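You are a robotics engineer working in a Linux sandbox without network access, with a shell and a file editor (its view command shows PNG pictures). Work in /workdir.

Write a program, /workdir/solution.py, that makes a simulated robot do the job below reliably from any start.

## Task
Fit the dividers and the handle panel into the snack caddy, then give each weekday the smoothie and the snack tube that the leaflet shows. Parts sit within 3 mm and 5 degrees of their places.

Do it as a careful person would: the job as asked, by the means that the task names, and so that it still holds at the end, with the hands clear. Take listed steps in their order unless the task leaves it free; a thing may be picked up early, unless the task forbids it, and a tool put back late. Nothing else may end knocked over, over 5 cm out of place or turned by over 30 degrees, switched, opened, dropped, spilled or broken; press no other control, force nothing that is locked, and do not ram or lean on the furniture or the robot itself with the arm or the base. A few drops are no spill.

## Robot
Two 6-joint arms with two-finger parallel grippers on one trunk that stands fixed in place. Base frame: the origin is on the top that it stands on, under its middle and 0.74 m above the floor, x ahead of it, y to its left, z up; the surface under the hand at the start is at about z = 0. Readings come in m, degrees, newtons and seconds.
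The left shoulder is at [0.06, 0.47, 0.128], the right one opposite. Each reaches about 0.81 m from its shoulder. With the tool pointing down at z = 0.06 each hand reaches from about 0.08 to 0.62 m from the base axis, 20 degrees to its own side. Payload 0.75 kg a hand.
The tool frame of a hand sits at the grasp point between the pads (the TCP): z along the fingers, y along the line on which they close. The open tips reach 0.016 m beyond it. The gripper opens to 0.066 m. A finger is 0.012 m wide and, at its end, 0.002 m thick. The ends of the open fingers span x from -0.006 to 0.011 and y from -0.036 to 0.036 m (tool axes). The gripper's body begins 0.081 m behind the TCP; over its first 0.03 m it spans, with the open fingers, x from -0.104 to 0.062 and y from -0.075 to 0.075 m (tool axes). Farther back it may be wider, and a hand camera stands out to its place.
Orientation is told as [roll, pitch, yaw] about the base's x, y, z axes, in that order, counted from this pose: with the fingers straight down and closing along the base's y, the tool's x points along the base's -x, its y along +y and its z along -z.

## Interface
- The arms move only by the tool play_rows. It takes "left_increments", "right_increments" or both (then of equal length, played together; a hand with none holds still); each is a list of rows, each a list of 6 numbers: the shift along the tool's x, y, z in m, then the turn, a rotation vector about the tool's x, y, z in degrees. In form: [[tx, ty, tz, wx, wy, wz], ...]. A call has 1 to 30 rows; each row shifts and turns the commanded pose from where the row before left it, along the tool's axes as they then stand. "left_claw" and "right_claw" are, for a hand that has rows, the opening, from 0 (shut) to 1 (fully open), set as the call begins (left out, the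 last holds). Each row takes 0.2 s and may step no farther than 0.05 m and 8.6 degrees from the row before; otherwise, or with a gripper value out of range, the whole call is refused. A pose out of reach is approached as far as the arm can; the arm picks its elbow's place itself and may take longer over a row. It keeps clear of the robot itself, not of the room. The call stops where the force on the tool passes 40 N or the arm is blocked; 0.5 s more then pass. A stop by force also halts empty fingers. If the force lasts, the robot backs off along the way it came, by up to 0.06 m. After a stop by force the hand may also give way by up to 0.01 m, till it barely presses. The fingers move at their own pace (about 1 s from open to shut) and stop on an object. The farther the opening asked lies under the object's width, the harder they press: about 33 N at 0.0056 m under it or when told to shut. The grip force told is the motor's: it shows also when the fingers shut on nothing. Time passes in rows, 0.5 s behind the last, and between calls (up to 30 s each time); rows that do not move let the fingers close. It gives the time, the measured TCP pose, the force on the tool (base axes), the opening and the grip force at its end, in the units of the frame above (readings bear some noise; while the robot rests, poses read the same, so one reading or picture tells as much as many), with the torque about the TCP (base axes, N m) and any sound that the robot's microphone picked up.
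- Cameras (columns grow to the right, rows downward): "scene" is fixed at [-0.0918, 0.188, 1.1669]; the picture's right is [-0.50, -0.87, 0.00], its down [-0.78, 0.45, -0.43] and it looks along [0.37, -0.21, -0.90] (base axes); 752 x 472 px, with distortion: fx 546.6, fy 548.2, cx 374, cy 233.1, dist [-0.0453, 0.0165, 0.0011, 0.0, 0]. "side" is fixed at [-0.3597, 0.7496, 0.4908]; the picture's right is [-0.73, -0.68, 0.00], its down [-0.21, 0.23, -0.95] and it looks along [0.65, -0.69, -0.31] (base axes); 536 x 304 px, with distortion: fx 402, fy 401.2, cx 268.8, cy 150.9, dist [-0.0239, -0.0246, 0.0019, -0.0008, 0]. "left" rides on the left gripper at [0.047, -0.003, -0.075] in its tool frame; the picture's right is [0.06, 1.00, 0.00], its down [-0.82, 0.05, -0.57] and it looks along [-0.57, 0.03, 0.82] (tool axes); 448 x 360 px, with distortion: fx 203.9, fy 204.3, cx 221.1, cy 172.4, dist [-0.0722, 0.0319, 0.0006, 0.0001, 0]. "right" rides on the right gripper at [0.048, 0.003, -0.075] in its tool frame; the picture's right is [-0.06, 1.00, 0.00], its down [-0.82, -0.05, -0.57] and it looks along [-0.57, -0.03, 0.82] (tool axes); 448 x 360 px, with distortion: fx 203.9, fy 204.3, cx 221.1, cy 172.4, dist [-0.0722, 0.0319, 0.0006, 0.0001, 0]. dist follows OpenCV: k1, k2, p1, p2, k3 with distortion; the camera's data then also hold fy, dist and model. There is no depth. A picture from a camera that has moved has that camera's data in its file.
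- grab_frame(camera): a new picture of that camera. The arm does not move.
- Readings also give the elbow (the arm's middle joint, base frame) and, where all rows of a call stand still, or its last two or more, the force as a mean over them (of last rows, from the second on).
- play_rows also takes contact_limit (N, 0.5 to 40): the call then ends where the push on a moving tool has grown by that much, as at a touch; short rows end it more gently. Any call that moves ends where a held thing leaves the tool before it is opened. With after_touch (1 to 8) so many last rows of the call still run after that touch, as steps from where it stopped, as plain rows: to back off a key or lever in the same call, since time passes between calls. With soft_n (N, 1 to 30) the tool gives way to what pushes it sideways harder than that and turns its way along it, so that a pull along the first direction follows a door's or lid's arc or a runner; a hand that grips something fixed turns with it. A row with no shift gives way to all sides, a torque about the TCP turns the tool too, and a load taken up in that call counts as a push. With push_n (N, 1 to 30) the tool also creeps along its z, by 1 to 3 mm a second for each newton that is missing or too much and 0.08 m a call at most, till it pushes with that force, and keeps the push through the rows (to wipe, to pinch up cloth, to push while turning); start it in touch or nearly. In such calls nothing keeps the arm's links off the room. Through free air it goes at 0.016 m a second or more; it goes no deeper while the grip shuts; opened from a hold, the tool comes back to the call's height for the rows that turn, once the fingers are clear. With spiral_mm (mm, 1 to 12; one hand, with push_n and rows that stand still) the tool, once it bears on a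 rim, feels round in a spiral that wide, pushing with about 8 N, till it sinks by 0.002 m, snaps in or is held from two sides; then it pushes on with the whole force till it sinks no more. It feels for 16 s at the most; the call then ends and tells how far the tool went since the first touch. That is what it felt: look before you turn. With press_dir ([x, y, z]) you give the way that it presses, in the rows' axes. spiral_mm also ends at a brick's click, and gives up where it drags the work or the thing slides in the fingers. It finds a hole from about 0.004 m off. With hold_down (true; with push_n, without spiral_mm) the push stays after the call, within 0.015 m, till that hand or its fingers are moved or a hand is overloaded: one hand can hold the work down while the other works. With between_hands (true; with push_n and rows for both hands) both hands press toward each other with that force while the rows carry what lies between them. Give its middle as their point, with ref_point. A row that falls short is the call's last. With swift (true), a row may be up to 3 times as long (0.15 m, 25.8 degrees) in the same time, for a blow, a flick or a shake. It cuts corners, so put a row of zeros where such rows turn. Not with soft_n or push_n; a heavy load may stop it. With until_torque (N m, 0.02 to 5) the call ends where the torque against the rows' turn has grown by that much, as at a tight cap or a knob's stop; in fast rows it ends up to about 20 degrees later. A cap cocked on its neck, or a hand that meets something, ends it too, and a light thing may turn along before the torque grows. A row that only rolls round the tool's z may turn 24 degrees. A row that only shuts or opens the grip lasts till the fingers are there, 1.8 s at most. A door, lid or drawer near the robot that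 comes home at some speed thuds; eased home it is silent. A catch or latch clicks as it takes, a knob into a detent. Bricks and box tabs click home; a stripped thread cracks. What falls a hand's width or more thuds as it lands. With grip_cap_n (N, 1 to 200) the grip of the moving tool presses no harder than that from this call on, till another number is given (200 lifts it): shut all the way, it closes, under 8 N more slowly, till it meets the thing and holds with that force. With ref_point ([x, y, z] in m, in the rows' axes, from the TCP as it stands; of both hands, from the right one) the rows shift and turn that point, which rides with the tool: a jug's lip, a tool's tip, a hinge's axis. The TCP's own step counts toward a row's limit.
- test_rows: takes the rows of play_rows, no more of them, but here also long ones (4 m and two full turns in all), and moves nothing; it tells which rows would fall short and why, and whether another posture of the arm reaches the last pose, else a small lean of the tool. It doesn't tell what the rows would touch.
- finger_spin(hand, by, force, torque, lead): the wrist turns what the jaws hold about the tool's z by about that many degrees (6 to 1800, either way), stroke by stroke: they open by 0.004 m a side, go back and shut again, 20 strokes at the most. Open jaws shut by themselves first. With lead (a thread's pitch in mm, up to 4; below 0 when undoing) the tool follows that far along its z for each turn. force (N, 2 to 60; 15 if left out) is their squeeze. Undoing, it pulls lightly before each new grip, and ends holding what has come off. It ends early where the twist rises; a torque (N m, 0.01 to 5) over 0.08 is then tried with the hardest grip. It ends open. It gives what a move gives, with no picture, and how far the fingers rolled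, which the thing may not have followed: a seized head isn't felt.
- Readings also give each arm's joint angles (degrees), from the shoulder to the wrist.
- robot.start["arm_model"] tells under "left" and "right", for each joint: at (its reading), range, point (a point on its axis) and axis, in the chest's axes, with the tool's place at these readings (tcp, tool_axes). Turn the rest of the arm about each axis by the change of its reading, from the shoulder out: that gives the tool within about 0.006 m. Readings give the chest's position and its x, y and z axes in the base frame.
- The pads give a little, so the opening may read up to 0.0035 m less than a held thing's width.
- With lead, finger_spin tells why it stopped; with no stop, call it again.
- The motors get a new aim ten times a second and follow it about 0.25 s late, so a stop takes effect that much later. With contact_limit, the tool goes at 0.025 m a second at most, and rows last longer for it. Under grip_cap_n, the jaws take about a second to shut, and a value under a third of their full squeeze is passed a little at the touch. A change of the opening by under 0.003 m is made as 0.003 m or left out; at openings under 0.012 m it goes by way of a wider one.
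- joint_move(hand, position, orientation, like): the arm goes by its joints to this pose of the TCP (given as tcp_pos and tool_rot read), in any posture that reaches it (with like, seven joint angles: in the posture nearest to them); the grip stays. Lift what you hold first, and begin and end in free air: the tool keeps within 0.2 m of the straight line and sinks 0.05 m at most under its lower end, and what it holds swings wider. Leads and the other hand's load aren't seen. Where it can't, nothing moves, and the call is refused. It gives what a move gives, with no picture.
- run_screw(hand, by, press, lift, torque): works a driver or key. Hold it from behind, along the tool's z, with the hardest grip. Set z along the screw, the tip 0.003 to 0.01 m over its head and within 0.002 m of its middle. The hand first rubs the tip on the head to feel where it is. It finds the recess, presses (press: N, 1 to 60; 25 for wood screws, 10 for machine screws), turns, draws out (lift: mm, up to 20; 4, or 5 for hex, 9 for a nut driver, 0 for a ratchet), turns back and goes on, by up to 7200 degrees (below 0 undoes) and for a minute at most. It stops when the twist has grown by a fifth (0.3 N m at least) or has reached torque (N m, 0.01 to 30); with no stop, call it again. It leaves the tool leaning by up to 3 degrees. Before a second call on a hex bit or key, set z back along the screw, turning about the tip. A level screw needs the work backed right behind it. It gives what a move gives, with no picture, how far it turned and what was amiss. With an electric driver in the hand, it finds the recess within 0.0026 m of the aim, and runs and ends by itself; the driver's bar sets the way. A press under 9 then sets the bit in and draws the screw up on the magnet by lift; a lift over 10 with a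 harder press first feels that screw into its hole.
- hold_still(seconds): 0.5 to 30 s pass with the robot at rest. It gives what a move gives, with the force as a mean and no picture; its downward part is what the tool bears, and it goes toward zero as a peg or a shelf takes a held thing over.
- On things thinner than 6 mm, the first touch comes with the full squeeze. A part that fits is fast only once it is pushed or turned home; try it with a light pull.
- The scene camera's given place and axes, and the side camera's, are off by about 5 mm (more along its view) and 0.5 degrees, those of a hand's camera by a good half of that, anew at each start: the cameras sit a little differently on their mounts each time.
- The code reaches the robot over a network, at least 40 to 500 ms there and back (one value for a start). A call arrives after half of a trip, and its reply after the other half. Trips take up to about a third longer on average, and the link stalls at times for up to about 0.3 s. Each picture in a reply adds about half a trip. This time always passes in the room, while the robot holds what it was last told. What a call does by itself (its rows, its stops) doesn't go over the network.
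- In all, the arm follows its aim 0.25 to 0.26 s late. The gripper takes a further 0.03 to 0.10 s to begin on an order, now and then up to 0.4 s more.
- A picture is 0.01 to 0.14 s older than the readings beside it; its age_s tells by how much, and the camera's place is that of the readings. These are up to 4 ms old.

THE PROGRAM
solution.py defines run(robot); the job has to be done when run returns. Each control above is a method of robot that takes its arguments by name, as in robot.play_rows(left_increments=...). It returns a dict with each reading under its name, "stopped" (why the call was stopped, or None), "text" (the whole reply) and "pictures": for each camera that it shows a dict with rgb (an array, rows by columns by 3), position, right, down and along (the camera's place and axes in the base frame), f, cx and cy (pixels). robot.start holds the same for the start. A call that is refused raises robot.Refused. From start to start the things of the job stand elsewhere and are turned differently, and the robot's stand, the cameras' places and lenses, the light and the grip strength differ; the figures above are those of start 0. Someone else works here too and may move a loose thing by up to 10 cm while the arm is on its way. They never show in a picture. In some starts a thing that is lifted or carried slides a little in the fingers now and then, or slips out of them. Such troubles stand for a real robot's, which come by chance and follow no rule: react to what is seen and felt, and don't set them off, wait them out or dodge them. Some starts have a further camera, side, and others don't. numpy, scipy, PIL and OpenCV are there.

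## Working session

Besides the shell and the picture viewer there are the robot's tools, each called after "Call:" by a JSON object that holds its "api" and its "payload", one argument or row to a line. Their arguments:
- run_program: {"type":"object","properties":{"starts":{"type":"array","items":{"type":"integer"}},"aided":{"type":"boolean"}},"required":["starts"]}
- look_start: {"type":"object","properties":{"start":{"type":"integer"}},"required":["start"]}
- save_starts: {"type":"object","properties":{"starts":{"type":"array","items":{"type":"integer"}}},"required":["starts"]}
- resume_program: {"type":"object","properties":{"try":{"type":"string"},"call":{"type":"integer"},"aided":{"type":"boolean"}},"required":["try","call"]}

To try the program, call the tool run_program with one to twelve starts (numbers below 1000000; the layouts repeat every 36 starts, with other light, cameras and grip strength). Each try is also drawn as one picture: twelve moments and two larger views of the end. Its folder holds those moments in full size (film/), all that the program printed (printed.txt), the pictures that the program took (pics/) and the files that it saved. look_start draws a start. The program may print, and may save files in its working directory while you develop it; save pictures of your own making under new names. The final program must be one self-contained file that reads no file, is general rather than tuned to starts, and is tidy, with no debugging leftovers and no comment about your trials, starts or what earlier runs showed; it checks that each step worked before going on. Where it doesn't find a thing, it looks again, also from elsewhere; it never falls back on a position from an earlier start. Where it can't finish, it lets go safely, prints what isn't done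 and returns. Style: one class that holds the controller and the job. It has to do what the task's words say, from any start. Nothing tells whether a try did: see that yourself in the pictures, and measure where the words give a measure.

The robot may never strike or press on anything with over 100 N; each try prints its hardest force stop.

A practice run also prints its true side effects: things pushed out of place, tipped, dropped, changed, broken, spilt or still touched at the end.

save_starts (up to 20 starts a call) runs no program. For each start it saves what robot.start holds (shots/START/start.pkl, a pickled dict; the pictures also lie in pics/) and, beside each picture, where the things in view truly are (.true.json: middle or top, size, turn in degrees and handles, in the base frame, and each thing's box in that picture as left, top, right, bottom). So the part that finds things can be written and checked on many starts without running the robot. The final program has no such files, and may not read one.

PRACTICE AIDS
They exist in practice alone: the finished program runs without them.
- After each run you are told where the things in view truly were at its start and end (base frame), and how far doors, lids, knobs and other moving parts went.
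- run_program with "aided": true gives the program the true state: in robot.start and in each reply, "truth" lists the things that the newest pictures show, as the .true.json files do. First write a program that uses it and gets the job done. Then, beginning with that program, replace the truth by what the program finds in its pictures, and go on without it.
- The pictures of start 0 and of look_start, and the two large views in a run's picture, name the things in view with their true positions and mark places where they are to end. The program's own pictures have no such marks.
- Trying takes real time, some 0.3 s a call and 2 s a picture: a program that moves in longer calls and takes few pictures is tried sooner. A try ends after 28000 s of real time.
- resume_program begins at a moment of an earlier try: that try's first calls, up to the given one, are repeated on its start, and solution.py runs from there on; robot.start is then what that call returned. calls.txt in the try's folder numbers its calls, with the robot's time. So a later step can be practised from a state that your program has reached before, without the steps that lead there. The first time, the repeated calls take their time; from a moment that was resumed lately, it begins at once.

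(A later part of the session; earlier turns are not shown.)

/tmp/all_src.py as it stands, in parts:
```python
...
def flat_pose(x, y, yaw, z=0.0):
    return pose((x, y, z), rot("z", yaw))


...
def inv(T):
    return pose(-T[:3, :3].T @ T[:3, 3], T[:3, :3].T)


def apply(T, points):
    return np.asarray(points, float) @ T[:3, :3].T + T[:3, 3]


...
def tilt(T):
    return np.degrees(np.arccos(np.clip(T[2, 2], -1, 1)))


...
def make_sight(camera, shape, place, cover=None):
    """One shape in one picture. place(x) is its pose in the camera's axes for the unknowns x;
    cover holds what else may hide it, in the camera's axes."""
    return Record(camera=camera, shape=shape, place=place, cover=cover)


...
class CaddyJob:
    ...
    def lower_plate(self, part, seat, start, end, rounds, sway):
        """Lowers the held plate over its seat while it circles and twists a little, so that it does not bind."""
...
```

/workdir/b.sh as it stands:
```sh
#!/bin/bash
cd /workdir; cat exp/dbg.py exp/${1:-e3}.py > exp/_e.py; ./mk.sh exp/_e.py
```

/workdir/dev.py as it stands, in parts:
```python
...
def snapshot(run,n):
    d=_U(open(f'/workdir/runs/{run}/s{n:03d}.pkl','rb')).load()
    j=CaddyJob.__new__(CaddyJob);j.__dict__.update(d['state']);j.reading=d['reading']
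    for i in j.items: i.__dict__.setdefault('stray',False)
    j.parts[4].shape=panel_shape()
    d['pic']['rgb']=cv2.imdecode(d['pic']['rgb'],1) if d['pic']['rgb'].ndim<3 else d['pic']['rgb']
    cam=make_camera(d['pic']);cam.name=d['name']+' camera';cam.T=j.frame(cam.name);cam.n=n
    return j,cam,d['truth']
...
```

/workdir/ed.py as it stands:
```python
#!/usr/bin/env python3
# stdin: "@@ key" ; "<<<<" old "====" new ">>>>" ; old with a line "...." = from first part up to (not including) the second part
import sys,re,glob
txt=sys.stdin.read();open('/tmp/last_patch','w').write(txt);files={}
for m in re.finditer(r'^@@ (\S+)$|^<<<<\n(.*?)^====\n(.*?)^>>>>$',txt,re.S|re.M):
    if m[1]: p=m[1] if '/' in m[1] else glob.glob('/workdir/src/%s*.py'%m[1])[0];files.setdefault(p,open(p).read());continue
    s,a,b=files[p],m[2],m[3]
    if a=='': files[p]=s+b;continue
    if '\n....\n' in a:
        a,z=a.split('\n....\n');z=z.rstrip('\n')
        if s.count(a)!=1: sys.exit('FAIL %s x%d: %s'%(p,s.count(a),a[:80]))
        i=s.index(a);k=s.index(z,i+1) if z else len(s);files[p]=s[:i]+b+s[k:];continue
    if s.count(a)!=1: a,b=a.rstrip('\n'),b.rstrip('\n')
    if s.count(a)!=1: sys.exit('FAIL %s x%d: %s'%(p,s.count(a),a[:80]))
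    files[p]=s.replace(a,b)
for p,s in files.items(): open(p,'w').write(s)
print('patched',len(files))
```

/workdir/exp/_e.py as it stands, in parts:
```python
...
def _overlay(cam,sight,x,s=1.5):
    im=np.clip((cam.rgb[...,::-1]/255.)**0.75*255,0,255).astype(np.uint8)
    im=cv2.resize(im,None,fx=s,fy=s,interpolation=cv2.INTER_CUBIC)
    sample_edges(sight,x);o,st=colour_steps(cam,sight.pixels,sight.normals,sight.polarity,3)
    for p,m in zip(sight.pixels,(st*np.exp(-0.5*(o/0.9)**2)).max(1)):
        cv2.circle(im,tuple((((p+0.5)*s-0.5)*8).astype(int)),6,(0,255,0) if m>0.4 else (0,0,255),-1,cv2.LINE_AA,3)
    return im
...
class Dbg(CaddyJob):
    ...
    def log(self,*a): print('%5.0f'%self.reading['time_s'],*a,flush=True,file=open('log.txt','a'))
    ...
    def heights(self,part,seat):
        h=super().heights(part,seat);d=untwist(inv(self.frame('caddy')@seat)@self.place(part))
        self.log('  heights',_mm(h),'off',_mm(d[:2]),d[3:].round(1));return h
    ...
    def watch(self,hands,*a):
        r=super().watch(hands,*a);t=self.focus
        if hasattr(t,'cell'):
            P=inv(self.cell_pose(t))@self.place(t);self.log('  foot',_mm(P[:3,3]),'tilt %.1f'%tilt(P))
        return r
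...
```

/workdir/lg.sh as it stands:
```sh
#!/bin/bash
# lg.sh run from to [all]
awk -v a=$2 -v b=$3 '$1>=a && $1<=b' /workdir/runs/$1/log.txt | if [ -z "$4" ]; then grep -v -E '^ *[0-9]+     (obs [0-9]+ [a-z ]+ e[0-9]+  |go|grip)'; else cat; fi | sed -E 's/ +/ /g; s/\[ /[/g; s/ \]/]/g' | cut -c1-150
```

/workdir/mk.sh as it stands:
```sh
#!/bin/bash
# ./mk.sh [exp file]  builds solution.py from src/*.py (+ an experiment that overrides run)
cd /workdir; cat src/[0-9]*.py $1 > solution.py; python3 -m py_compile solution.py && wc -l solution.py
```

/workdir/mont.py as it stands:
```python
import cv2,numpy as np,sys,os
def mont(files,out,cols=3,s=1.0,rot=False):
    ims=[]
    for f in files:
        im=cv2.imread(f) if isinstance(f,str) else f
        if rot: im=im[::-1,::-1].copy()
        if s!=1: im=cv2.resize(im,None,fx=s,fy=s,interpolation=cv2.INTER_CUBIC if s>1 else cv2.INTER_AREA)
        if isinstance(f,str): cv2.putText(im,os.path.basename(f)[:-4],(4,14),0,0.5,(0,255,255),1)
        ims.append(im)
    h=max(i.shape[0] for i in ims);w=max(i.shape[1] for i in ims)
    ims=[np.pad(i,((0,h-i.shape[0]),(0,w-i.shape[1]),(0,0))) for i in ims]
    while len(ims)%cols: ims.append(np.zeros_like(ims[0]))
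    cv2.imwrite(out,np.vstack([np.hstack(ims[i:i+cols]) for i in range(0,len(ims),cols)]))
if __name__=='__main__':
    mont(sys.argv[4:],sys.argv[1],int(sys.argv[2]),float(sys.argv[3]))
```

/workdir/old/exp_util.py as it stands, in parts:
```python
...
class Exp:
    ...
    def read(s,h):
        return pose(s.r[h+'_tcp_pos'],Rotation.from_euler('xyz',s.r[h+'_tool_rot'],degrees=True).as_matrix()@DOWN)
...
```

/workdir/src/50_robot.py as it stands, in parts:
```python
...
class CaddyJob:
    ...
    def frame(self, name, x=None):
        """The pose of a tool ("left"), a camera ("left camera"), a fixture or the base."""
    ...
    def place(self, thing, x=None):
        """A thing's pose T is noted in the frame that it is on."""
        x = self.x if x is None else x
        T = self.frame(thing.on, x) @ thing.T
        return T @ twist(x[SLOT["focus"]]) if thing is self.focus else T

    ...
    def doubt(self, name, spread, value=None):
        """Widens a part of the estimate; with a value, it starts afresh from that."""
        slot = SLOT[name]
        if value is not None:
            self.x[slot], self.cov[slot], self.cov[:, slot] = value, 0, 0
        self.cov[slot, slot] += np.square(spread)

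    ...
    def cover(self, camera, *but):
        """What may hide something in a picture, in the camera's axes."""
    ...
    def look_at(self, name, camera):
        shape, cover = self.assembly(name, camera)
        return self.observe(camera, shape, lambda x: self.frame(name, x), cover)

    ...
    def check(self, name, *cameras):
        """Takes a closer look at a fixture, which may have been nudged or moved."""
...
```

Call:
{"api": "run_program", "payload": {
  "starts": [96,104,106,107,108,109,110,111],
  "aided": true
}}

```text
start 96: the program ran to its end; ended at 942 s after 506 calls; force stops 0; side effects: none; picture: runs/031_start96/film.png
truly, at the start (base frame, m): snack caddy middle [0.278, -0.043, 0.028], turned 67.0 degrees; divider middle [0.293, 0.342, 0.034], turned 0.0 degrees; divider middle [0.293, 0.282, 0.034], turned 0.0 degrees; divider middle [0.293, 0.222, 0.034], turned 0.0 degrees; divider middle [0.293, 0.162, 0.034], turned 0.0 degrees; handle panel middle [0.408, 0.252, 0.072], turned -90.0 degrees; strawberry smoothie middle [0.408, -0.315, 0.059], turned -105.0 degrees; mango smoothie middle [0.246, -0.436, 0.059], turned 88.0 degrees; blueberry smoothie middle [0.355, -0.233, 0.059], turned -9.0 degrees; strawberry smoothie middle [0.351, -0.475, 0.059], turned -32.0 degrees; mango smoothie middle [0.408, -0.381, 0.059], turned -69.0 degrees; raisin tube middle [0.115, -0.253, 0.041], turned -127.0 degrees; pistachio tube middle [0.445, -0.15, 0.018], turned -11.0 degrees; apricot tube middle [0.185, -0.272, 0.041], turned 27.0 degrees; cashew tube middle [0.296, -0.351, 0.05], turned 14.0 degrees; almond tube middle [0.258, -0.249, 0.05], turned -108.0 degrees
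truly, at the end (base frame, m): snack caddy middle [0.283, -0.05, 0.028], turned 69.0 degrees; divider middle [0.256, -0.12, 0.031], turned -21.0 degrees; divider middle [0.274, -0.073, 0.031], turned -22.0 degrees; divider middle [0.292, -0.026, 0.031], turned -21.0 degrees; divider middle [0.31, 0.019, 0.031], turned -21.0 degrees; handle panel middle [0.284, -0.05, 0.069], turned 69.0 degrees; strawberry smoothie middle [0.277, 0.006, 0.056], turned 24.0 degrees; mango smoothie middle [0.295, 0.052, 0.056], turned 111.0 degrees; blueberry smoothie middle [0.26, -0.04, 0.056], turned 104.0 degrees; strawberry smoothie middle [0.223, -0.134, 0.056], turned 36.0 degrees; mango smoothie middle [0.241, -0.087, 0.056], turned 90.0 degrees; raisin tube middle [0.27, -0.152, 0.047], turned -75.0 degrees; pistachio tube middle [0.289, -0.106, 0.047], turned 153.0 degrees; apricot tube middle [0.307, -0.059, 0.047], turned -10.0 degrees; cashew tube middle [0.326, -0.013, 0.047], turned -8.0 degrees; almond tube middle [0.343, 0.033, 0.047], turned 171.0 degrees
OK worst 1.6

start 104: the program ran to its end; ended at 1002 s after 534 calls; force stops 0; side effects: none; picture: runs/031_start104/film.png
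truly, at the start (base frame, m): snack caddy middle [0.267, -0.049, 0.028], turned 79.0 degrees; divider middle [0.237, 0.34, 0.034], turned 14.0 degrees; divider middle [0.252, 0.282, 0.034], turned 14.0 degrees; divider middle [0.267, 0.223, 0.034], turned 14.0 degrees; divider middle [0.282, 0.165, 0.034], turned 14.0 degrees; handle panel middle [0.371, 0.281, 0.072], turned -76.0 degrees; strawberry smoothie middle [0.423, -0.092, 0.05], turned -130.0 degrees; mango smoothie middle [0.399, -0.247, 0.059], turned 7.0 degrees; blueberry smoothie middle [0.389, -0.312, 0.059], turned -80.0 degrees; strawberry smoothie middle [0.235, -0.546, 0.02], turned -3.0 degrees; mango smoothie middle [0.513, -0.378, 0.02], turned 89.0 degrees; raisin tube middle [0.173, -0.277, 0.041], turned 22.0 degrees; pistachio tube middle [0.323, -0.428, 0.05], turned -24.0 degrees; apricot tube middle [0.097, -0.334, 0.041], turned 98.0 degrees; cashew tube middle [0.333, -0.315, 0.05], turned -100.0 degrees; almond tube middle [0.234, -0.224, 0.05], turned 79.0 degrees
truly, at the end (base frame, m): snack caddy middle [0.263, -0.052, 0.028], turned 71.0 degrees; divider middle [0.239, -0.123, 0.031], turned -19.0 degrees; divider middle [0.255, -0.076, 0.031], turned -19.0 degrees; divider middle [0.271, -0.029, 0.031], turned -19.0 degrees; divider middle [0.287, 0.018, 0.031], turned -19.0 degrees; handle panel middle [0.263, -0.053, 0.069], turned 71.0 degrees; strawberry smoothie middle [0.207, -0.139, 0.056], turned -103.0 degrees; mango smoothie middle [0.272, 0.05, 0.056], turned 48.0 degrees; blueberry smoothie middle [0.239, -0.044, 0.056], turned 52.0 degrees; strawberry smoothie middle [0.255, 0.004, 0.056], turned 36.0 degrees; mango smoothie middle [0.223, -0.092, 0.056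], turned 127.0 degrees; raisin tube middle [0.256, -0.155, 0.047], turned -72.0 degrees; pistachio tube middle [0.271, -0.109, 0.047], turned 92.0 degrees; apricot tube middle [0.288, -0.06, 0.047], turned 34.0 degrees; cashew tube middle [0.304, -0.013, 0.047], turned -119.0 degrees; almond tube middle [0.32, 0.034, 0.047], turned -73.0 degrees
668 a almond tube is not where it was
OK worst 1.8

start 106: the program ran to its end; ended at 874 s after 557 calls; force stops 0; side effects: none; picture: runs/031_start106/film.png
truly, at the start (base frame, m): snack caddy middle [0.333, -0.042, 0.028], turned -99.0 degrees; divider middle [0.293, 0.342, 0.034], turned 0.0 degrees; divider middle [0.293, 0.282, 0.034], turned 0.0 degrees; divider middle [0.293, 0.222, 0.034], turned 0.0 degrees; divider middle [0.293, 0.162, 0.034], turned 0.0 degrees; handle panel middle [0.408, 0.252, 0.072], turned -90.0 degrees; strawberry smoothie middle [0.442, -0.365, 0.059], turned 177.0 degrees; mango smoothie middle [0.312, -0.239, 0.059], turned -52.0 degrees; blueberry smoothie middle [0.404, -0.223, 0.059], turned 16.0 degrees; strawberry smoothie middle [0.411, -0.547, 0.02], turned -1.0 degrees; mango smoothie middle [0.366, -0.373, 0.059], turned -9.0 degrees; raisin tube middle [0.154, -0.272, 0.041], turned -78.0 degrees; pistachio tube middle [0.297, -0.408, 0.05], turned 154.0 degrees; apricot tube middle [0.09, -0.319, 0.041], turned -149.0 degrees; cashew tube middle [0.316, -0.305, 0.05], turned 178.0 degrees; almond tube middle [0.236, -0.226, 0.05], turned -103.0 degrees
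truly, at the end (base frame, m): snack caddy middle [0.326, -0.046, 0.028], turned -101.0 degrees; divider middle [0.312, -0.12, 0.031], turned -11.0 degrees; divider middle [0.321, -0.071, 0.031], turned -11.0 degrees; divider middle [0.331, -0.022, 0.031], turned -11.0 degrees; divider middle [0.341, 0.027, 0.031], turned -11.0 degrees; handle panel middle [0.326, -0.047, 0.069], turned 79.0 degrees; strawberry smoothie middle [0.343, -0.099, 0.056], turned 136.0 degrees; mango smoothie middle [0.333, -0.149, 0.056], turned -49.0 degrees; blueberry smoothie middle [0.351, -0.051, 0.056], turned -24.0 degrees; strawberry smoothie middle [0.371, 0.047, 0.056], turned -142.0 degrees; mango smoothie middle [0.362, -0.002, 0.056], turned -5.0 degrees; raisin tube middle [0.32, 0.055, 0.047], turned 75.0 degrees; pistachio tube middle [0.311, 0.008, 0.047], turned -83.0 degrees; apricot tube middle [0.302, -0.041, 0.047], turned -85.0 degrees; cashew tube middle [0.292, -0.091, 0.047], turned 168.0 degrees; almond tube middle [0.283, -0.139, 0.047], turned -40.0 degrees
117 a divider does not go down in its grooves
474 regrip 2.2
OK worst 2.4

start 107: the program ran to its end; ended at 779 s after 471 calls; force stops 0; side effects: none; picture: runs/031_start107/film.png
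truly, at the start (base frame, m): snack caddy middle [0.276, -0.044, 0.028], turned -24.0 degrees; divider middle [0.293, 0.342, 0.034], turned 0.0 degrees; divider middle [0.293, 0.282, 0.034], turned 0.0 degrees; divider middle [0.293, 0.222, 0.034], turned 0.0 degrees; divider middle [0.293, 0.162, 0.034], turned 0.0 degrees; handle panel middle [0.408, 0.252, 0.072], turned -90.0 degrees; strawberry smoothie middle [0.417, -0.317, 0.059], turned -108.0 degrees; mango smoothie middle [0.353, -0.231, 0.059], turned -51.0 degrees; blueberry smoothie middle [0.42, -0.251, 0.059], turned -90.0 degrees; strawberry smoothie middle [0.335, -0.548, 0.019], turned 175.0 degrees; mango smoothie middle [0.25, -0.429, 0.059], turned 94.0 degrees; raisin tube middle [0.25, -0.307, 0.05], turned -49.0 degrees; pistachio tube middle [0.403, -0.386, 0.05], turned -37.0 degrees; apricot tube middle [0.176, -0.31, 0.041], turned -157.0 degrees; cashew tube middle [0.342, -0.313, 0.05], turned -103.0 degrees; almond tube middle [0.259, -0.233, 0.05], turned -159.0 degrees
truly, at the end (base frame, m): snack caddy middle [0.277, -0.043, 0.028], turned -24.0 degrees; divider middle [0.255, -0.033, 0.031], turned -114.0 degrees; divider middle [0.209, -0.012, 0.031], turned -114.0 degrees; divider middle [0.3, -0.053, 0.031], turned -114.0 degrees; divider middle [0.345, -0.073, 0.031], turned -114.0 degrees; handle panel middle [0.278, -0.044, 0.069], turned 156.0 degrees; strawberry smoothie middle [0.197, 0.022, 0.056], turned -27.0 degrees; mango smoothie middle [0.379, -0.06, 0.056], turned -45.0 degrees; blueberry smoothie middle [0.288, -0.021, 0.056], turned -54.0 degrees; strawberry smoothie middle [0.333, -0.041, 0.056], turned 77.0 degrees; mango smoothie middle [0.241,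 0.001, 0.056], turned 160.0 degrees; raisin tube middle [0.174, -0.027, 0.047], turned 154.0 degrees; pistachio tube middle [0.221, -0.048, 0.047], turned -30.0 degrees; apricot tube middle [0.265, -0.067, 0.047], turned 75.0 degrees; cashew tube middle [0.313, -0.088, 0.047], turned -37.0 degrees; almond tube middle [0.358, -0.107, 0.047], turned -94.0 degrees
OK worst 1.9

start 108: the program ran to its end; ended at 1144 s after 605 calls; force stops 0; side effects: none; picture: runs/031_start108/film.png
truly, at the start (base frame, m): snack caddy middle [0.218, -0.07, 0.028], turned 13.0 degrees; divider middle [0.293, 0.342, 0.034], turned 0.0 degrees; divider middle [0.293, 0.282, 0.034], turned 0.0 degrees; divider middle [0.293, 0.222, 0.034], turned 0.0 degrees; divider middle [0.293, 0.162, 0.034], turned 0.0 degrees; handle panel middle [0.408, 0.252, 0.072], turned -90.0 degrees; strawberry smoothie middle [0.408, -0.315, 0.059], turned -105.0 degrees; mango smoothie middle [0.417, -0.169, 0.05], turned 98.0 degrees; blueberry smoothie middle [0.331, -0.337, 0.059], turned -11.0 degrees; strawberry smoothie middle [0.478, -0.554, 0.02], turned 3.0 degrees; mango smoothie middle [0.408, -0.381, 0.059], turned -69.0 degrees; raisin tube middle [0.171, -0.257, 0.018], turned -91.0 degrees; pistachio tube middle [0.272, -0.426, 0.05], turned -71.0 degrees; apricot tube middle [0.071, -0.334, 0.041], turned 2.0 degrees; cashew tube middle [0.342, -0.241, 0.05], turned 7.0 degrees; almond tube middle [0.432, -0.23, 0.05], turned -101.0 degrees
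truly, at the end (base frame, m): snack caddy middle [0.22, -0.04, 0.028], turned 3.0 degrees; divider middle [0.144, -0.043, 0.031], turned -87.0 degrees; divider middle [0.195, -0.041, 0.031], turned -87.0 degrees; divider middle [0.244, -0.038, 0.031], turned -87.0 degrees; divider middle [0.295, -0.036, 0.031], turned -87.0 degrees; handle panel middle [0.22, -0.04, 0.069], turned -177.0 degrees; strawberry smoothie middle [0.267, -0.012, 0.056], turned -58.0 degrees; mango smoothie middle [0.318, -0.009, 0.056], turned 120.0 degrees; blueberry smoothie middle [0.218, -0.014, 0.056], turned 52.0 degrees; strawberry smoothie middle [0.118, -0.019, 0.056], turned -9.0 degrees; mango smoothie middle [0.169, -0.017, 0.056], turned 9.0 degrees; raisin tube middle [0.121, -0.07, 0.047], turned 34.0 degrees; pistachio tube middle [0.17, -0.068, 0.047], turned -7.0 degrees; apricot tube middle [0.22, -0.065, 0.047], turned -135.0 degrees; cashew tube middle [0.272, -0.063, 0.047], turned 67.0 degrees; almond tube middle [0.32, -0.061, 0.047], turned -141.0 degrees
435  row 5 (right hand): the held thing left the tool
484  row 5 (right hand): the held thing left the tool
663 a strawberry smoothie is not where it was
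770  row 15 (right hand): the held thing left the tool
830  row 7 (right hand): the held thing left the tool
OK worst 1.6

start 109: the program ran to its end; ended at 872 s after 536 calls; force stops 0; side effects: none; picture: runs/031_start109/film.png
truly, at the start (base frame, m): snack caddy middle [0.267, 0.021, 0.028], turned 170.0 degrees; divider middle [0.293, 0.342, 0.034], turned 0.0 degrees; divider middle [0.293, 0.282, 0.034], turned 0.0 degrees; divider middle [0.293, 0.222, 0.034], turned 0.0 degrees; divider middle [0.293, 0.162, 0.034], turned 0.0 degrees; handle panel middle [0.408, 0.252, 0.072], turned -90.0 degrees; strawberry smoothie middle [0.52, -0.391, 0.02], turned 93.0 degrees; mango smoothie middle [0.435, -0.177, 0.05], turned 99.0 degrees; blueberry smoothie middle [0.408, -0.249, 0.059], turned -87.0 degrees; strawberry smoothie middle [0.29, -0.476, 0.059], turned -28.0 degrees; mango smoothie middle [0.394, -0.401, 0.059], turned -4.0 degrees; raisin tube middle [0.162, -0.259, 0.041], turned -157.0 degrees; pistachio tube middle [0.333, -0.381, 0.05], turned -84.0 degrees; apricot tube middle [0.253, -0.35, 0.05], turned 81.0 degrees; cashew tube middle [0.333, -0.315, 0.05], turned -100.0 degrees; almond tube middle [0.29, -0.249, 0.05], turned -112.0 degrees
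truly, at the end (base frame, m): snack caddy middle [0.268, 0.023, 0.028], turned 170.0 degrees; divider middle [0.194, 0.036, 0.031], turned -100.0 degrees; divider middle [0.243, 0.028, 0.031], turned -100.0 degrees; divider middle [0.292, 0.019, 0.031], turned -100.0 degrees; divider middle [0.342, 0.011, 0.031], turned -100.0 degrees; handle panel middle [0.268, 0.023, 0.069], turned -10.0 degrees; strawberry smoothie middle [0.213, 0.007, 0.056], turned 23.0 degrees; mango smoothie middle [0.165, 0.014, 0.056], turned 107.0 degrees; blueberry smoothie middle [0.262, -0.002, 0.056], turned -36.0 degrees; strawberry smoothie middle [0.363, -0.019, 0.056], turned 52.0 degrees; mango smoothie middle [0.314, -0.011, 0.056], turned -103.0 degrees; raisin tube middle [0.371, 0.032, 0.047], turned 14.0 degrees; pistachio tube middle [0.321, 0.04, 0.047], turned -66.0 degrees; apricot tube middle [0.273, 0.049, 0.047], turned 113.0 degrees; cashew tube middle [0.223, 0.058, 0.047], turned -21.0 degrees; almond tube middle [0.174, 0.066, 0.047], turned -136.0 degrees
423  row 5 (right hand): the held thing left the tool
OK worst 2.0

start 110: the program ran to its end; ended at 810 s after 462 calls; force stops 0; side effects: none; picture: runs/031_start110/film.png
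truly, at the start (base frame, m): snack caddy middle [0.309, -0.027, 0.028], turned -18.0 degrees; divider middle [0.293, 0.342, 0.034], turned 0.0 degrees; divider middle [0.293, 0.282, 0.034], turned 0.0 degrees; divider middle [0.293, 0.222, 0.034], turned 0.0 degrees; divider middle [0.293, 0.162, 0.034], turned 0.0 degrees; handle panel middle [0.408, 0.252, 0.072], turned -90.0 degrees; strawberry smoothie middle [0.378, -0.314, 0.059], turned -179.0 degrees; mango smoothie middle [0.333, -0.249, 0.059], turned -96.0 degrees; blueberry smoothie middle [0.408, -0.249, 0.059], turned -87.0 degrees; strawberry smoothie middle [0.382, -0.467, 0.059], turned -111.0 degrees; mango smoothie middle [0.408, -0.381, 0.059], turned -69.0 degrees; raisin tube middle [0.058, -0.259, 0.041], turned 28.0 degrees; pistachio tube middle [0.345, -0.392, 0.05], turned 70.0 degrees; apricot tube middle [0.255, -0.345, 0.05], turned 168.0 degrees; cashew tube middle [0.319, -0.321, 0.05], turned -57.0 degrees; almond tube middle [0.258, -0.249, 0.05], turned -108.0 degrees
truly, at the end (base frame, m): snack caddy middle [0.308, -0.026, 0.028], turned -18.0 degrees; divider middle [0.237, -0.003, 0.031], turned -108.0 degrees; divider middle [0.284, -0.019, 0.031], turned -108.0 degrees; divider middle [0.331, -0.034, 0.031], turned -108.0 degrees; divider middle [0.379, -0.05, 0.031], turned -108.0 degrees; handle panel middle [0.308, -0.027, 0.069], turned 162.0 degrees; strawberry smoothie middle [0.221, 0.029, 0.056], turned -137.0 degrees; mango smoothie middle [0.268, 0.013, 0.056], turned -54.0 degrees; blueberry smoothie middle [0.316, -0.003, 0.056], turned -47.0 degrees; strawberry smoothie middle [0.363, -0.017, 0.056], turned -69.0 degrees; mango smoothie middle [0.41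, -0.035, 0.056], turned -11.0 degrees; raisin tube middle [0.204, -0.019, 0.047], turned 176.0 degrees; pistachio tube middle [0.252, -0.035, 0.047], turned 98.0 degrees; apricot tube middle [0.3, -0.05, 0.047], turned 75.0 degrees; cashew tube middle [0.348, -0.066, 0.047], turned 31.0 degrees; almond tube middle [0.394, -0.083, 0.047], turned -126.0 degrees
358 regrip 2.6
OK worst 2.5

start 111: the program ran to its end; ended at 863 s after 487 calls; force stops 0; side effects: none; picture: runs/031_start111/film.png
truly, at the start (base frame, m): snack caddy middle [0.22, -0.078, 0.028], turned -160.0 degrees; divider middle [0.236, 0.335, 0.034], turned 20.0 degrees; divider middle [0.256, 0.278, 0.034], turned 20.0 degrees; divider middle [0.277, 0.222, 0.034], turned 20.0 degrees; divider middle [0.297, 0.165, 0.034], turned 20.0 degrees; handle panel middle [0.375, 0.289, 0.072], turned -70.0 degrees; strawberry smoothie middle [0.434, -0.173, 0.05], turned -19.0 degrees; mango smoothie middle [0.333, -0.249, 0.059], turned -96.0 degrees; blueberry smoothie middle [0.507, -0.323, 0.019], turned -91.0 degrees; strawberry smoothie middle [0.327, -0.447, 0.059], turned 116.0 degrees; mango smoothie middle [0.416, -0.422, 0.059], turned -64.0 degrees; raisin tube middle [0.175, -0.268, 0.041], turned -105.0 degrees; pistachio tube middle [0.333, -0.381, 0.05], turned -84.0 degrees; apricot tube middle [0.157, -0.357, 0.041], turned -51.0 degrees; cashew tube middle [0.409, -0.257, 0.05], turned 158.0 degrees; almond tube middle [0.258, -0.249, 0.05], turned -108.0 degrees
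truly, at the end (base frame, m): snack caddy middle [0.218, -0.052, 0.028], turned -141.0 degrees; divider middle [0.159, -0.1, 0.031], turned -51.0 degrees; divider middle [0.198, -0.068, 0.031], turned -51.0 degrees; divider middle [0.237, -0.037, 0.031], turned -51.0 degrees; divider middle [0.276, -0.005, 0.031], turned -51.0 degrees; handle panel middle [0.217, -0.053, 0.069], turned 39.0 degrees; strawberry smoothie middle [0.195, -0.105, 0.056], turned -130.0 degrees; mango smoothie middle [0.157, -0.134, 0.056], turned -72.0 degrees; blueberry smoothie middle [0.234, -0.073, 0.056], turned 134.0 degrees; strawberry smoothie middle [0.312, -0.009, 0.056], turned 171.0 degrees; mango smoothie middle [0.273, -0.04, 0.056], turned -116.0 degrees; raisin tube middle [0.279, 0.03, 0.047], turned 98.0 degrees; pistachio tube middle [0.24, -0.001, 0.047], turned 0.0 degrees; apricot tube middle [0.202, -0.032, 0.047], turned -12.0 degrees; cashew tube middle [0.161, -0.064, 0.047], turned -68.0 degrees; almond tube middle [0.122, -0.096, 0.047], turned -9.0 degrees
574  row 5 (right hand): the held thing left the tool
OK worst 2.8
```

```bash
cd /workdir && python3 t61.py 031; ./lg.sh 031_start104 640 700 | cut -c1-130; echo; ./lg.sh 031_start106 85 150 all | grep -v ' obs ' | cut -c1-120
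```

```text
start106 117 man 10 k 13 foot [-0.8 -1.2] 0.9 rest [-0.4 -2.2] true [-0.5 -3.3] end [ 0.5 -0.5]
start106 174 rai 20 k 6 foot [-0.9  0. ] 1.1 rest [0.3 0.1] true [-2.3 -0.5] end [-2.3 -0.5]
start110 84 blu 0 k 9 foot [-0.8  0. ] 3.1 rest [-1.6  2.1] true [-1.   1.8] end [-1.2 -0.4]
start110 123 man 10 k 8 foot [-1.2  0. ] 0.6 rest [-1.8  0.4] true [-2.4  0.3] end [-2.4  0.3]
start111 157 alm 0 k 6 foot [0.2 0.9] 2.4 rest [1.1 1.1] true [1.2 2.5] end [1.2 2.5]
start111 182 cas 0 k 3 foot [0. 0.] 1.5 rest [1.1 0.2] true [1.8 1.6] end [1.8 1.6]
smoothie 42 regrips 2 rounds [ 0  0  0 11  9  2  4  4  7  2  1  0  0  1  1] rest-true [-0.04  0.13]±[0.63 0.63] foot-true [ 0.27 -0.14]±[0.66 0.78] end-true [ 0.01 -0.02]±[0.05 0.15] end [-0.32 -0.01]±[0.72 0.83]
tube 37 regrips 0 rounds [ 0  0  0  3  5  7 10  6  2  2  0  0  1  0  0  0  0  0  0  1] rest-true [ 0.3 -0. ]±[0.91 0.65] foot-true [ 0.11 -0.07]±[0.77 0.7 ] end-true [0. 0.]±[0. 0.] end [0.05 0.07]±[0.87 0.89]
 642 foot [-0.4 -0.4 33.6] tilt 0.4
 644 foot [-0.8 -1. 7.5]
 645 foot [-1.2 -1.5 -0.1]
 646 foot [-0.3 -0.2 0.5]
 646 foot [0.1 -0.2 0.3]
 649 rest 143 [0.8 0.7]
 651 confirmed
 651 MOVE almond tube right -20 gaps [9.7 3.7] cell
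 668 survey 145 right man_:3 unknown []
 668 obs 145 right e50 FAILED 0.16/7 [0. 0. 0.] [0. 0. 0.]
 668 TROUBLE RuntimeError('a almond tube is not where it was')
 678 find caddy 146 True [262.3 -49.8] 71.5
 678 STEP fill cpu 86
 678 survey 147 scene man_:3 str_:2 alm:new[233. -221.] unknown []
 688 survey 148 right alm:3 unknown []
 694 survey 149 right unknown []
 694 MOVE mango smoothie right 90 gaps [22. 12.2] (array([120., -110.]), 90)

 85 go right 20 [218. -53. 219.] miss [1.4 -1.3 -3.4] [0.4 0.3 0.1] F [-0.3, -5.0, -0.9] o65.9
 85 SEAT -75.0
 92 go left 30 [336. 32. 105.] miss [-1.4 0.3 2.2] [-0.4 -0.1 -0.] F [0.4, -0.8, 1.7] o2.8
 94 go left 1 [336. 33. 97.] miss [0.5 1.8 -1.4] [-0. 0.2 0.] F [3.2, -6.3, 1.2] o2.8
 95 go left 1 [336. 33. 97.] miss [-0.1 -0.2 -0.4] [0. -0.1 0.2] F [-4.5, 7.6, -1.0] o2.8
 99 go left 16 [337. 34. 83.] miss [0.8 0.4 0.3] [0.2 0.1 -0.2] F [-0.5, 0.3, 1.7] o2.8
 99 heights [40.3 41.3] off [0.7 0.9] [-0.2 -0.6 0.2]
 103 go left 11 [337. 33. 41.] miss [0.4 0.5 1.6] [0.3 -0.5 0.] F [-0.4, -0.6, 3.5] o2.8
 103 heights [5.9 4.] off [-3.8 -0.8] [-0.2 1.1 -0.2]
 103 heights [5.9 4.] off [-3.8 -0.8] [-0.2 1.1 -0.2]
 108 go left 16 [340. 33. 33.] miss [0.4 -1.7 8.9] [0.5 -0.5 -0.] F [-2.0, 0.6, 12.2] o2.8
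 108 heights [4.2 5.] off [-2. -0.8] [-0.4 -0.5 0.3]
 108 heights [4.2 5.] off [-2. -0.8] [-0.4 -0.5 0.3]
 113 go left 16 [343. 31. 33.] miss [0.8 -1.6 8.4] [0.3 -0.7 -0.2] F [-1.9, 2.0, 10.3] o2.8
 113 heights [4.3 4.7] off [-2.3 -0.8] [-0.3 -0.2 0.5]
 113 heights [4.3 4.7] off [-2.3 -0.8] [-0.3 -0.2 0.5]
 117 go left 16 [346. 29. 33.] miss [0.3 -1.8 8.5] [0.5 -0.7 -0.2] F [-1.6, 0.5, 10.4] o2.8
 117 TROUBLE RuntimeError('a divider does not go down in its grooves')
 118 grip left [0 200] -> 0.0028 33.4
 119 grip right [0.07] -> 0.0659 0.0
 127 go left 34 [300. 470. 300.] miss [-1.5 -0.1 0.9] [0.3 -0.4 -0.3] F [2.7, -1.0, 2.3] o2.8
 132 go right 20 [300. -470. 300.] miss [1. -0.9 1.] [0.1 -0.1 -0.1] F [3.6, -0.2, 2.3] o65.9
 132 find caddy 32 True [322.1 -44.7] 241.8
 132 find rack 33 True [296.5 251.7] 0.3
 132 STEP assemble cpu 26
 132 DRAG right [-75. 15.] -30.0
 143 go right 24 [235. -23. 204.] miss [-3.3 1.8 1.3] [-0.3 -0.1 -0.2] F [-2.5, -7.2, -2.2] o65.9
 148 go right 17 [275. -19. 98.] miss [2. -0.6 1.4] [-0. 0.1 -0.] F [0.8, 1.4, 2.3] o28.0
 149 go right 2 [275. -19. 83.] miss [2.4 -1.7 -0.4] [-0. 0.1 0.1] F [1.2, 0.6, 1.8] o28.0
 150 go right 1 [275. -19. 83.] miss [1.8 -0.1 0.3] [0.1 -0. 0.2] F [-2.7, -6.5, -0.8] o28.0
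```

```bash
cd /workdir && ./lg.sh 031_start108 410 900 | grep -v -E 'foot|rest|confirmed|STEP|find caddy' | cut -c1-130; for a in "108 428 436" "108 478 485" "109 416 424" "111 566 575"; do set -- $a; ./lg.sh 031_start$1 $2 $3 all | grep -v -E ' obs |TROUBLE' | cut -c1-110; done
```

```text
 420 MOVE mango smoothie right 0 gaps [12.7 12.9] cell
 424 survey 108 right man:2 alm:3 unknown []
 435 TROUBLE RuntimeError('the right arm has stopped: stopped in row 5 (right hand): the held thing left the tool; the commanded p
 445 survey 111 scene str_:2 man:new[421. -171.] apr:2 pis:2 cas:5 rai_:3 alm:3 unknown []
 456 survey 112 right man:2 unknown []
 462 survey 113 right man:8 rai_:6 unknown []
 462 MOVE apricot tube right 30 gaps [12.7 12.8] cell
 474 obs 114 right e324 FAILED 0.00/0 [0. 0. 0.] [0. 0. 0.]
 474 survey 114 right apr:3 unknown []
 484 TROUBLE RuntimeError('the right arm has stopped: stopped in row 5 (right hand): the held thing left the tool; the commanded p
 502 survey 117 scene str_:1 man:9 apr:new[76. -337.] pis:1 cas:1 rai_:5 alm:1 unknown []
 512 survey 118 right man:2 unknown []
 518 survey 119 right man:1 rai_:6 unknown []
 518 MOVE pistachio tube right 10 gaps [22. 10.7] cell
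 527 obs 120 right e324 FAILED 0.00/0 [0. 0. 0.] [0. 0. 0.]
 527 survey 120 right pis:2 unknown []
 565 MOVE cashew tube right 10 gaps [22. 10.7] cell
 570 survey 131 right man:3 cas:0 alm:2 unknown []
 603 MOVE almond tube right 0 gaps [17.2 12.7] cell
 608 survey 140 right man:3 alm:3 unknown []
 644 MOVE strawberry smoothie left -52 gaps [22. 13.] (array([150., 120.]), 0)
 663 survey 150 left unknown []
 663 obs 150 left e104 FAILED 0.35/38 [0. 0. 0.] [0. 0. 0.]
 663 TROUBLE RuntimeError('a strawberry smoothie is not where it was')
 676 survey 152 scene man:1 apr:2 rai_:6 unknown ['str']
 685 survey 153 right man:3 unknown ['str']
 691 survey 154 right rai_:6 unknown ['str']
 703 survey 155 left str_:new[483. -510.] apr:3 rai_:5 unknown []
 703 MOVE raisin tube right -52 gaps [4. 18.] (array([330., -380.]), 0)
 723 obs 156 right e324 FAILED 0.00/0 [0. 0. 0.] [0. 0. 0.]
 723 survey 156 right rai_:3 unknown []
 750 MOVE raisin tube right 0 gaps [22. 13.6] cell
 755 obs 159 right e324 FAILED 0.00/0 [0. 0. 0.] [0. 0. 0.]
 755 survey 159 right rai:2 unknown []
 770 TROUBLE RuntimeError('the right arm has stopped: stopped in row 15 (right hand): the held thing left the tool; the commanded 
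 777 survey 162 scene man:3 apr:2 rai_:new[324. -293.] unknown []
 787 survey 163 right man:2 unknown []
 794 survey 164 right unknown []
 794 MOVE raisin tube right -52 gaps [22. 18.] (array([330., -380.]), 0)
 810 survey 165 right rai_:3 unknown []
 830 TROUBLE RuntimeError('the right arm has stopped: stopped in row 7 (right hand): the held thing left the tool; the commanded p
 838 survey 168 scene man:3 apr:0 rai_:new[304. -378.] unknown []
 847 survey 169 right man:2 unknown []
 854 survey 170 right unknown []
 854 MOVE mango smoothie right 0 gaps [22. 12.9] cell
 862 survey 171 right man:1 unknown []
 895 MOVE apricot tube right 30 gaps [7.7 2.8] cell
 428 go right 3 [421. -170. 131.] miss [1.1 -0.5 -0.] [-0. -0.3 0.1] F [1.2, -0.6, 1.9] o44.4
 430 go right 1 [421. -170. 125.] miss [-0.3 0.5 0.6] [0. -0. 0.1] F [1.5, -0.4, 2.1] o44.4
 431 go right 4 [421. -170. 101.] miss [-0.1 1. -0.1] [-0.1 -0. -0.3] F [0.6, 1.3, 2.2] o44.4
 433 grip right [0 14] -> 0.0271 12.4
 435 go right 4 [421. -169. 129.] miss [0.5 -0.7 1.2] [0.2 0.1 0.] F [-2.0, -1.2, 0.7] ADRIFT o9.5
 478 go right 1 [76. -333. 108.] miss [0.2 0.3 0.1] [0. 0.1 0.3] F [0.5, -1.2, 2.6] o53.9
 480 go right 4 [76. -333. 84.] miss [0.1 0.3 -0.4] [-0.1 -0.1 0.1] F [1.4, 1.6, 1.7] o53.9
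 482 grip right [0 14] -> 0.0361 11.7
 484 go right 4 [75. -334. 114.] miss [0.1 0.1 1.3] [0. 0.3 0.4] F [-1.0, -0.1, 1.0] ADRIFT o15.2
 485 grip left [0.05] -> 0.046 0.0
 417 go right 4 [433. -171. 103.] miss [0.2 1.5 1.6] [0. -0.1 -0.2] F [0.0, 0.7, 1.6] o44.1
 418 go right 1 [433. -171. 103.] miss [-0.2 1.2 0.6] [0. 0. -0.2] F [6.2, 4.6, 1.0] o44.1
 419 go right 1 [433. -171. 103.] miss [-0.7 1. 1.3] [0. -0.1 -0.2] F [6.1, 5.6, -0.4] o44.1
 420 go right 1 [433. -171. 103.] miss [-0.5 0.1 -0.8] [0. 0.1 -0.1] F [-0.3, 0.7, 1.9] o44.1
 421 grip right [0 14] -> 0.0271 13.0
 423 go right 4 [433. -170. 132.] miss [1.3 0.6 2.1] [0.1 -0.3 -0.] F [0.9, 1.1, 0.2] ADRIFT o0.0
 424 grip left [0.04] -> 0.0382 0.0
 566 go right 3 [410. -258. 123.] miss [-0.1 -0.2 -0.] [0.1 0. -0.1] F [-0.7, 1.1, 1.8] o54.0
 568 go right 1 [410. -258. 117.] miss [-0.3 0.4 0.6] [0.1 -0.1 -0.1] F [0.5, 1.1, 3.0] o54.0
 569 go right 4 [410. -258. 93.] miss [0.6 0.7 0.8] [0.1 -0.3 -0.] F [0.6, 1.4, 2.2] o54.0
 570 go right 1 [410. -258. 93.] miss [-0.5 -0.3 -1.2] [0.1 0.2 0.2] F [-0.2, 0.1, 0.7] o54.0
 572 grip right [0 14] -> 0.036 11.1
 574 go right 4 [409. -258. 122.] miss [-0.4 -0.8 1.8] [0.1 -0.1 0.1] F [0.2, 0.2, -3.1] ADRIFT o18.9
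```

```bash
cd /workdir && ./lg.sh 031_start106 92 118 all | grep ' obs ' | cut -c1-100; cat > t66.py <<'E'
exec(open("t59.py").read().split("if __name__")[0])
np.set_printoptions(precision=1,suppress=True)
run=sys.argv[1];ims=[]
for n in eval(sys.argv[2]):
    j,cam,tr=snapshot(run,n);it=j.focus;cad=[t for t in tr if 'caddy' in t['name']][0];C=flat_pose(*cad['centre'][:2],cad['yaw'])
    P=inv(j.frame('caddy'))@j.place(it);c=apply(P,(0,0,it.size.height/2))
    t=min([t for t in tr if t['name']==it.name],key=lambda t:np.linalg.norm(apply(inv(C),t['centre'])-c))
    print(n,cam.name,'true',apply(inv(C),t['centre'])*1e3,t['tilt'],'prior',c*1e3,'%.1f'%tilt(P))
    if n in eval(sys.argv[3]):
        j.doubt('caddy',(.001,.001,.5));j.look_at('caddy',cam)
        s=make_sight(cam,it.shape,lambda z:inv(j.frame(cam.name))@j.place(it),j.cover(cam,it));ims.append(_overlay(cam,s,None))
cv2.imwrite('v/a.png',np.hstack(ims))
E
grep -c "_overlay" dev.py; python3 t66.py 031_start106 "range(19,32)" "[24,25]"
```

```text
 92 obs 21 right e66 0.67/203 [0.2 -0.1 0.2] [-0.1 -0. 0.]
 92 obs 22 left e66 0.74/177 [-0.6 -0.1 -0.] [0.2 0. -0.4]
 92 obs 21 right e36 0.73/32 [0.6 0.2 -0.4] [-0. -0.3 0.2]
 92 obs 22 left e36 0.73/103 [-0.7 -0.1 -0.4] [0. 0.9 -0.2]
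 95 obs 23 right e66 0.69/198 [0.1 -0.2 0.1] [-0.1 -0. -0.]
 95 obs 24 left e66 0.75/181 [0.1 0.4 0.1] [0. -0.1 0.]
 95 obs 23 right e36 0.80/35 [0.6 0.1 0.3] [0. -0.7 0.1]
 95 obs 24 left e36 0.76/108 [-0.7 -0. -0.5] [-0. 0.8 -0.]
 99 obs 25 right e66 0.69/194 [0.2 0. 0.1] [-0.1 -0. -0.1]
 99 obs 25 right e36 0.80/29 [0.3 0.3 0.6] [0.1 -0.6 0.]
 103 obs 26 right e66 0.72/173 [-0.3 -0.4 0.2] [-0.1 -0. -0.1]
 103 obs 27 left e66 0.64/172 [-0.5 0.4 0.1] [0. 0. 0.1]
 103 obs 26 right e36 FAILED 0.95/2 [0. 0. 0.] [0. 0. 0.]
 103 obs 27 left e36 0.72/84 [-4.5 -0.2 5.3] [0.2 1.8 -0.]
 108 obs 28 right e66 0.73/174 [0.6 3.2 0.1] [-0.1 -0. -0.4]
 108 obs 29 left e66 0.66/165 [0.3 0.5 0.2] [0.1 -0. -0.]
 108 obs 28 right e36 FAILED 0.69/2 [0. 0. 0.] [0. 0. 0.]
 108 obs 29 left e36 0.71/82 [0.7 -0. -0.2] [0.1 -0. 0.]
 113 obs 30 right e66 0.72/177 [0.6 2.8 0.1] [-0.1 -0. -0.6]
 113 obs 31 left e66 0.65/159 [-0.1 0.2 0.] [-0. 0. 0.]
 113 obs 30 right e36 FAILED 0.70/4 [0. 0. 0.] [0. 0. 0.]
 113 obs 31 left e36 0.70/78 [-0.5 -0. 0.] [0.1 0.5 -0.1]
0
19 left camera true [-169.5 -109.4   34. ] 0 prior [-170.4 -108.5   33.5] 0.0
20 right camera true [-170.4 -109.8   63. ] 0 prior [-171.6 -109.5   63.2] 0.3
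21 right camera true [-73.8  -1.8  96. ] 1 prior [-74.9  -1.2  96.3] 0.5
22 left camera true [-73.8  -1.8  96. ] 1 prior [-74.9  -1.2  96.3] 0.5
23 right camera true [-74.2  -1.   85. ] 1 prior [-74.7   0.   84.6] 0.1
24 left camera true [-74.2  -1.   85. ] 1 prior [-74.7   0.   84.6] 0.1Traceback (most recent call last):
  File "/workdir/t66.py", line 11, in <module>
    s=make_sight(cam,it.shape,lambda z:inv(j.frame(cam.name))@j.place(it),j.cover(cam,it));ims.append(_overlay(cam,s,None))
                                                                                                      ^^^^^^^^
NameError: name '_overlay' is not defined
```

```bash
cd /workdir && sed -i '1a exec(open("exp/dbg.py").read().split("def _mm")[0])' t66.py && python3 t66.py 031_start106 "range(24,32)" "[26,27]"
```

```text
24 left camera true [-74.2  -1.   85. ] 1 prior [-74.7   0.   84.6] 0.1
25 right camera true [-75.6  -0.6  72. ] 1 prior [-75.6   0.6  71.3] 0.2
26 right camera true [-74.7  -0.1  31. ] 0 prior [-75.3   0.5  30.8] 0.6
27 left camera true [-74.7  -0.1  31. ] 0 prior [-75.3   0.5  30.8] 0.6
28 right camera true [-75.2   0.8  31. ] 0 prior [-73.6   1.2  36. ] 0.8
29 left camera true [-75.2   0.8  31. ] 0 prior [-73.6   1.2  36. ] 0.8
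30 right camera true [-74.8   0.8  31. ] 0 prior [-73.9   1.5  35.5] 0.8
31 left camera true [-74.8   0.8  31. ] 0 prior [-73.9   1.5  35.5] 0.8
```

View /workdir/v/a.png

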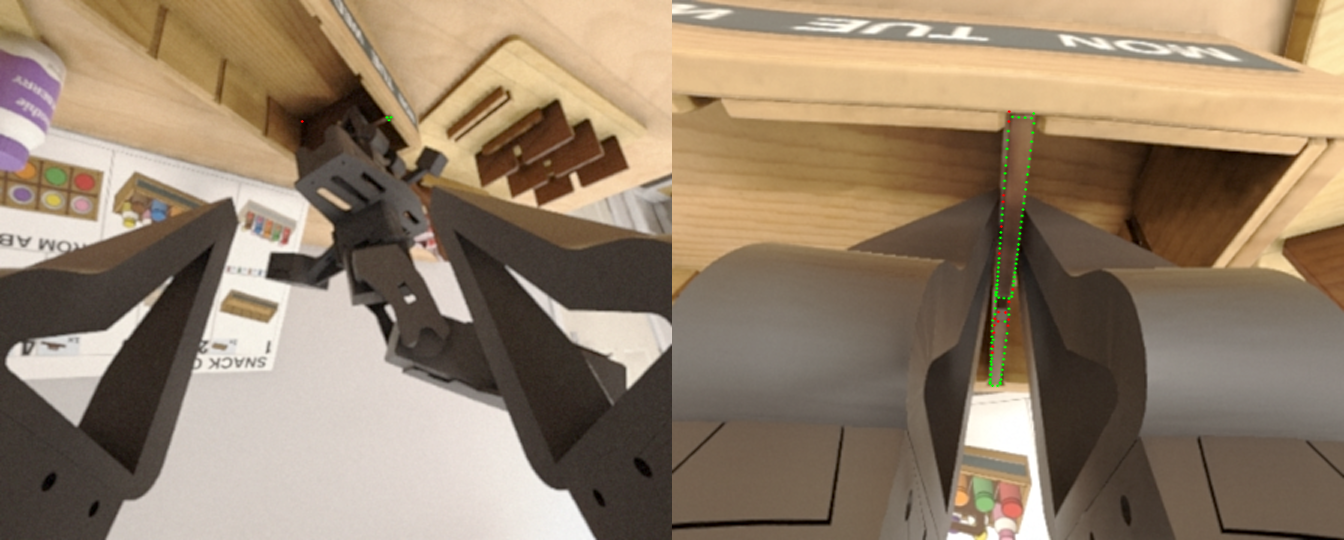

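```bash
cd /workdir && python3 - <<'E'
import glob,re,numpy as np
H=[]
for f in sorted(glob.glob('runs/0[23][0-9]_*/log.txt')):
    prev=None
    for l in open(f):
        if 'heights' in l:
            v=[np.array(x.split(),float) for x in re.findall(r'\[(.*?)\]',l)]
            if prev is not None and prev>30 and v[0].max()<30:
                H.append(v[0].max())
                if v[0].max()>2.2: print(f[5:-8],l.strip())
            prev=v[0].max()
print(len(H),np.mean(H),np.std(H))
E
cat > t67.py <<'E'
exec(open("dev.py").read())
run,name=sys.argv[1:3];last=None
for f in sorted(glob.glob('runs/%s/s???.pkl'%run)):
    n=int(f[-7:-4]);j,cam,tr=snapshot(run,n)
    c=[t['centre'] for t in tr if t['name'].startswith(name) and np.hypot(t['centre'][0]-float(sys.argv[3]),t['centre'][1]-float(sys.argv[4]))<0.13]
    e=[(i.on,(j.place(i)[:2,3]*1e3).round(-1).tolist()) for i in j.items if i.name.startswith(name) and i.on=='base']
    if c and (c,e)!=last: print(n,cam.name,'%.0f'%j.reading['time_s'],c,e);last=(c,e)
E
python3 t67.py 031_start104 alm 0.234 -0.224 | head -14;  python3 t67.py 031_start108 str 0.478 -0.554 | head -14
```

```text
021_start54 102   heights [-3.2  4.4] off [2.  0.5] [-0.3 -4.2 -0.1]
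021_start60 118   heights [-0.7  4.2] off [1.9 0.3] [ 0.4 -2.7 -0.4]
021_start65 112   heights [-0.2  2.8] off [ 1.1 -1.1] [-0.1 -1.7 -0.1]
025_start69 182   heights [1.2 3.4] off [ 0.3 -0.8] [-0.  -1.2 -0.1]
026_start100 117   heights [1.7 2.6] off [0.5 1.3] [ 0.4 -0.5  0.2]
026_start97 84   heights [ 3.3 -2.6] off [-1.7  1.3] [ 0.1  3.3 -0. ]
028_start82 135   heights [1.6 2.4] off [0.5 0.6] [ 0.2 -0.4 -0.3]
031_start106 103   heights [5.9 4. ] off [-3.8 -0.8] [-0.2  1.1 -0.2]
031_start109 120   heights [-2.1  4.2] off [ 3.1 -1.2] [-0.1 -3.5 -0.3]
031_start96 194   heights [ 3.7 -0.4] off [-5.9  0.6] [0.1 2.3 0. ]
346 0.23815028901734106 0.8800558577007069
1 scene camera 0 [[0.234, -0.224, 0.05]] []
14 right camera 44 [[0.234, -0.224, 0.05]] [('base', [600.0, -240.0])]
146 scene camera 678 [[0.234, -0.224, 0.05]] []
148 right camera 688 [[0.234, -0.224, 0.05]] [('base', [230.0, -220.0])]
1 scene camera 0 [[0.478, -0.554, 0.02]] []
12 scene camera 25 [[0.478, -0.554, 0.02]] [('base', [410.0, -310.0]), ('base', [500.0, 400.0])]
79 right camera 304 [[0.478, -0.554, 0.02]] [('base', [410.0, -320.0]), ('base', [500.0, 390.0])]
101 right camera 404 [[0.478, -0.554, 0.02]] [('base', [500.0, 390.0])]
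112 right camera 456 [[0.478, -0.554, 0.02]] [('base', [500.0, 400.0])]
118 right camera 512 [[0.478, -0.554, 0.02]] [('base', [500.0, 390.0])]
151 scene camera 676 [[0.478, -0.554, 0.02]] []
156 right camera 723 [[0.478, -0.554, 0.02]] [('base', [480.0, -510.0])]
192 right camera 961 [[0.478, -0.554, 0.02]] [('base', [480.0, -500.0])]
```

```bash
cd /workdir && ./ed.py <<'E'
@@ 60
<<<<
        for _ in range(3):
            self.watch(hands)
            if self.heights(part, seat).max() < 0.0025:
                break
            self.lower_plate(part, seat, self.heights(part, seat).mean(), -0.004, 2, 0.0012)
====
        self.check("caddy", *map(self.snap, hands))
        for _ in range(3):
            if self.heights(part, seat).max() < 0.0025:
                break
            self.lower_plate(part, seat, self.heights(part, seat).mean(), -0.004, 2, 0.0012)
            self.watch(hands)
>>>>
E
grep -n 'f"a {' src/*.py; ./b.sh
```

```text
patched 1
src/60_parts.py:151:            raise RuntimeError(f"a {part.name} is out of reach")
src/60_parts.py:166:            raise RuntimeError(f"a {part.name} is lost")
src/60_parts.py:241:            raise RuntimeError(f"a {part.name} does not enter its grooves")
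src/60_parts.py:250:            raise RuntimeError(f"a {part.name} does not go down in its grooves")
src/60_parts.py:270:        raise RuntimeError(f"a {thing.name} does not sit in its place")
src/70_filling.py:156:            raise RuntimeError(f"a {item.name} is not where it was")
src/70_filling.py:178:                raise RuntimeError(f"a {item.name} is not where it was")
2400 solution.py
```

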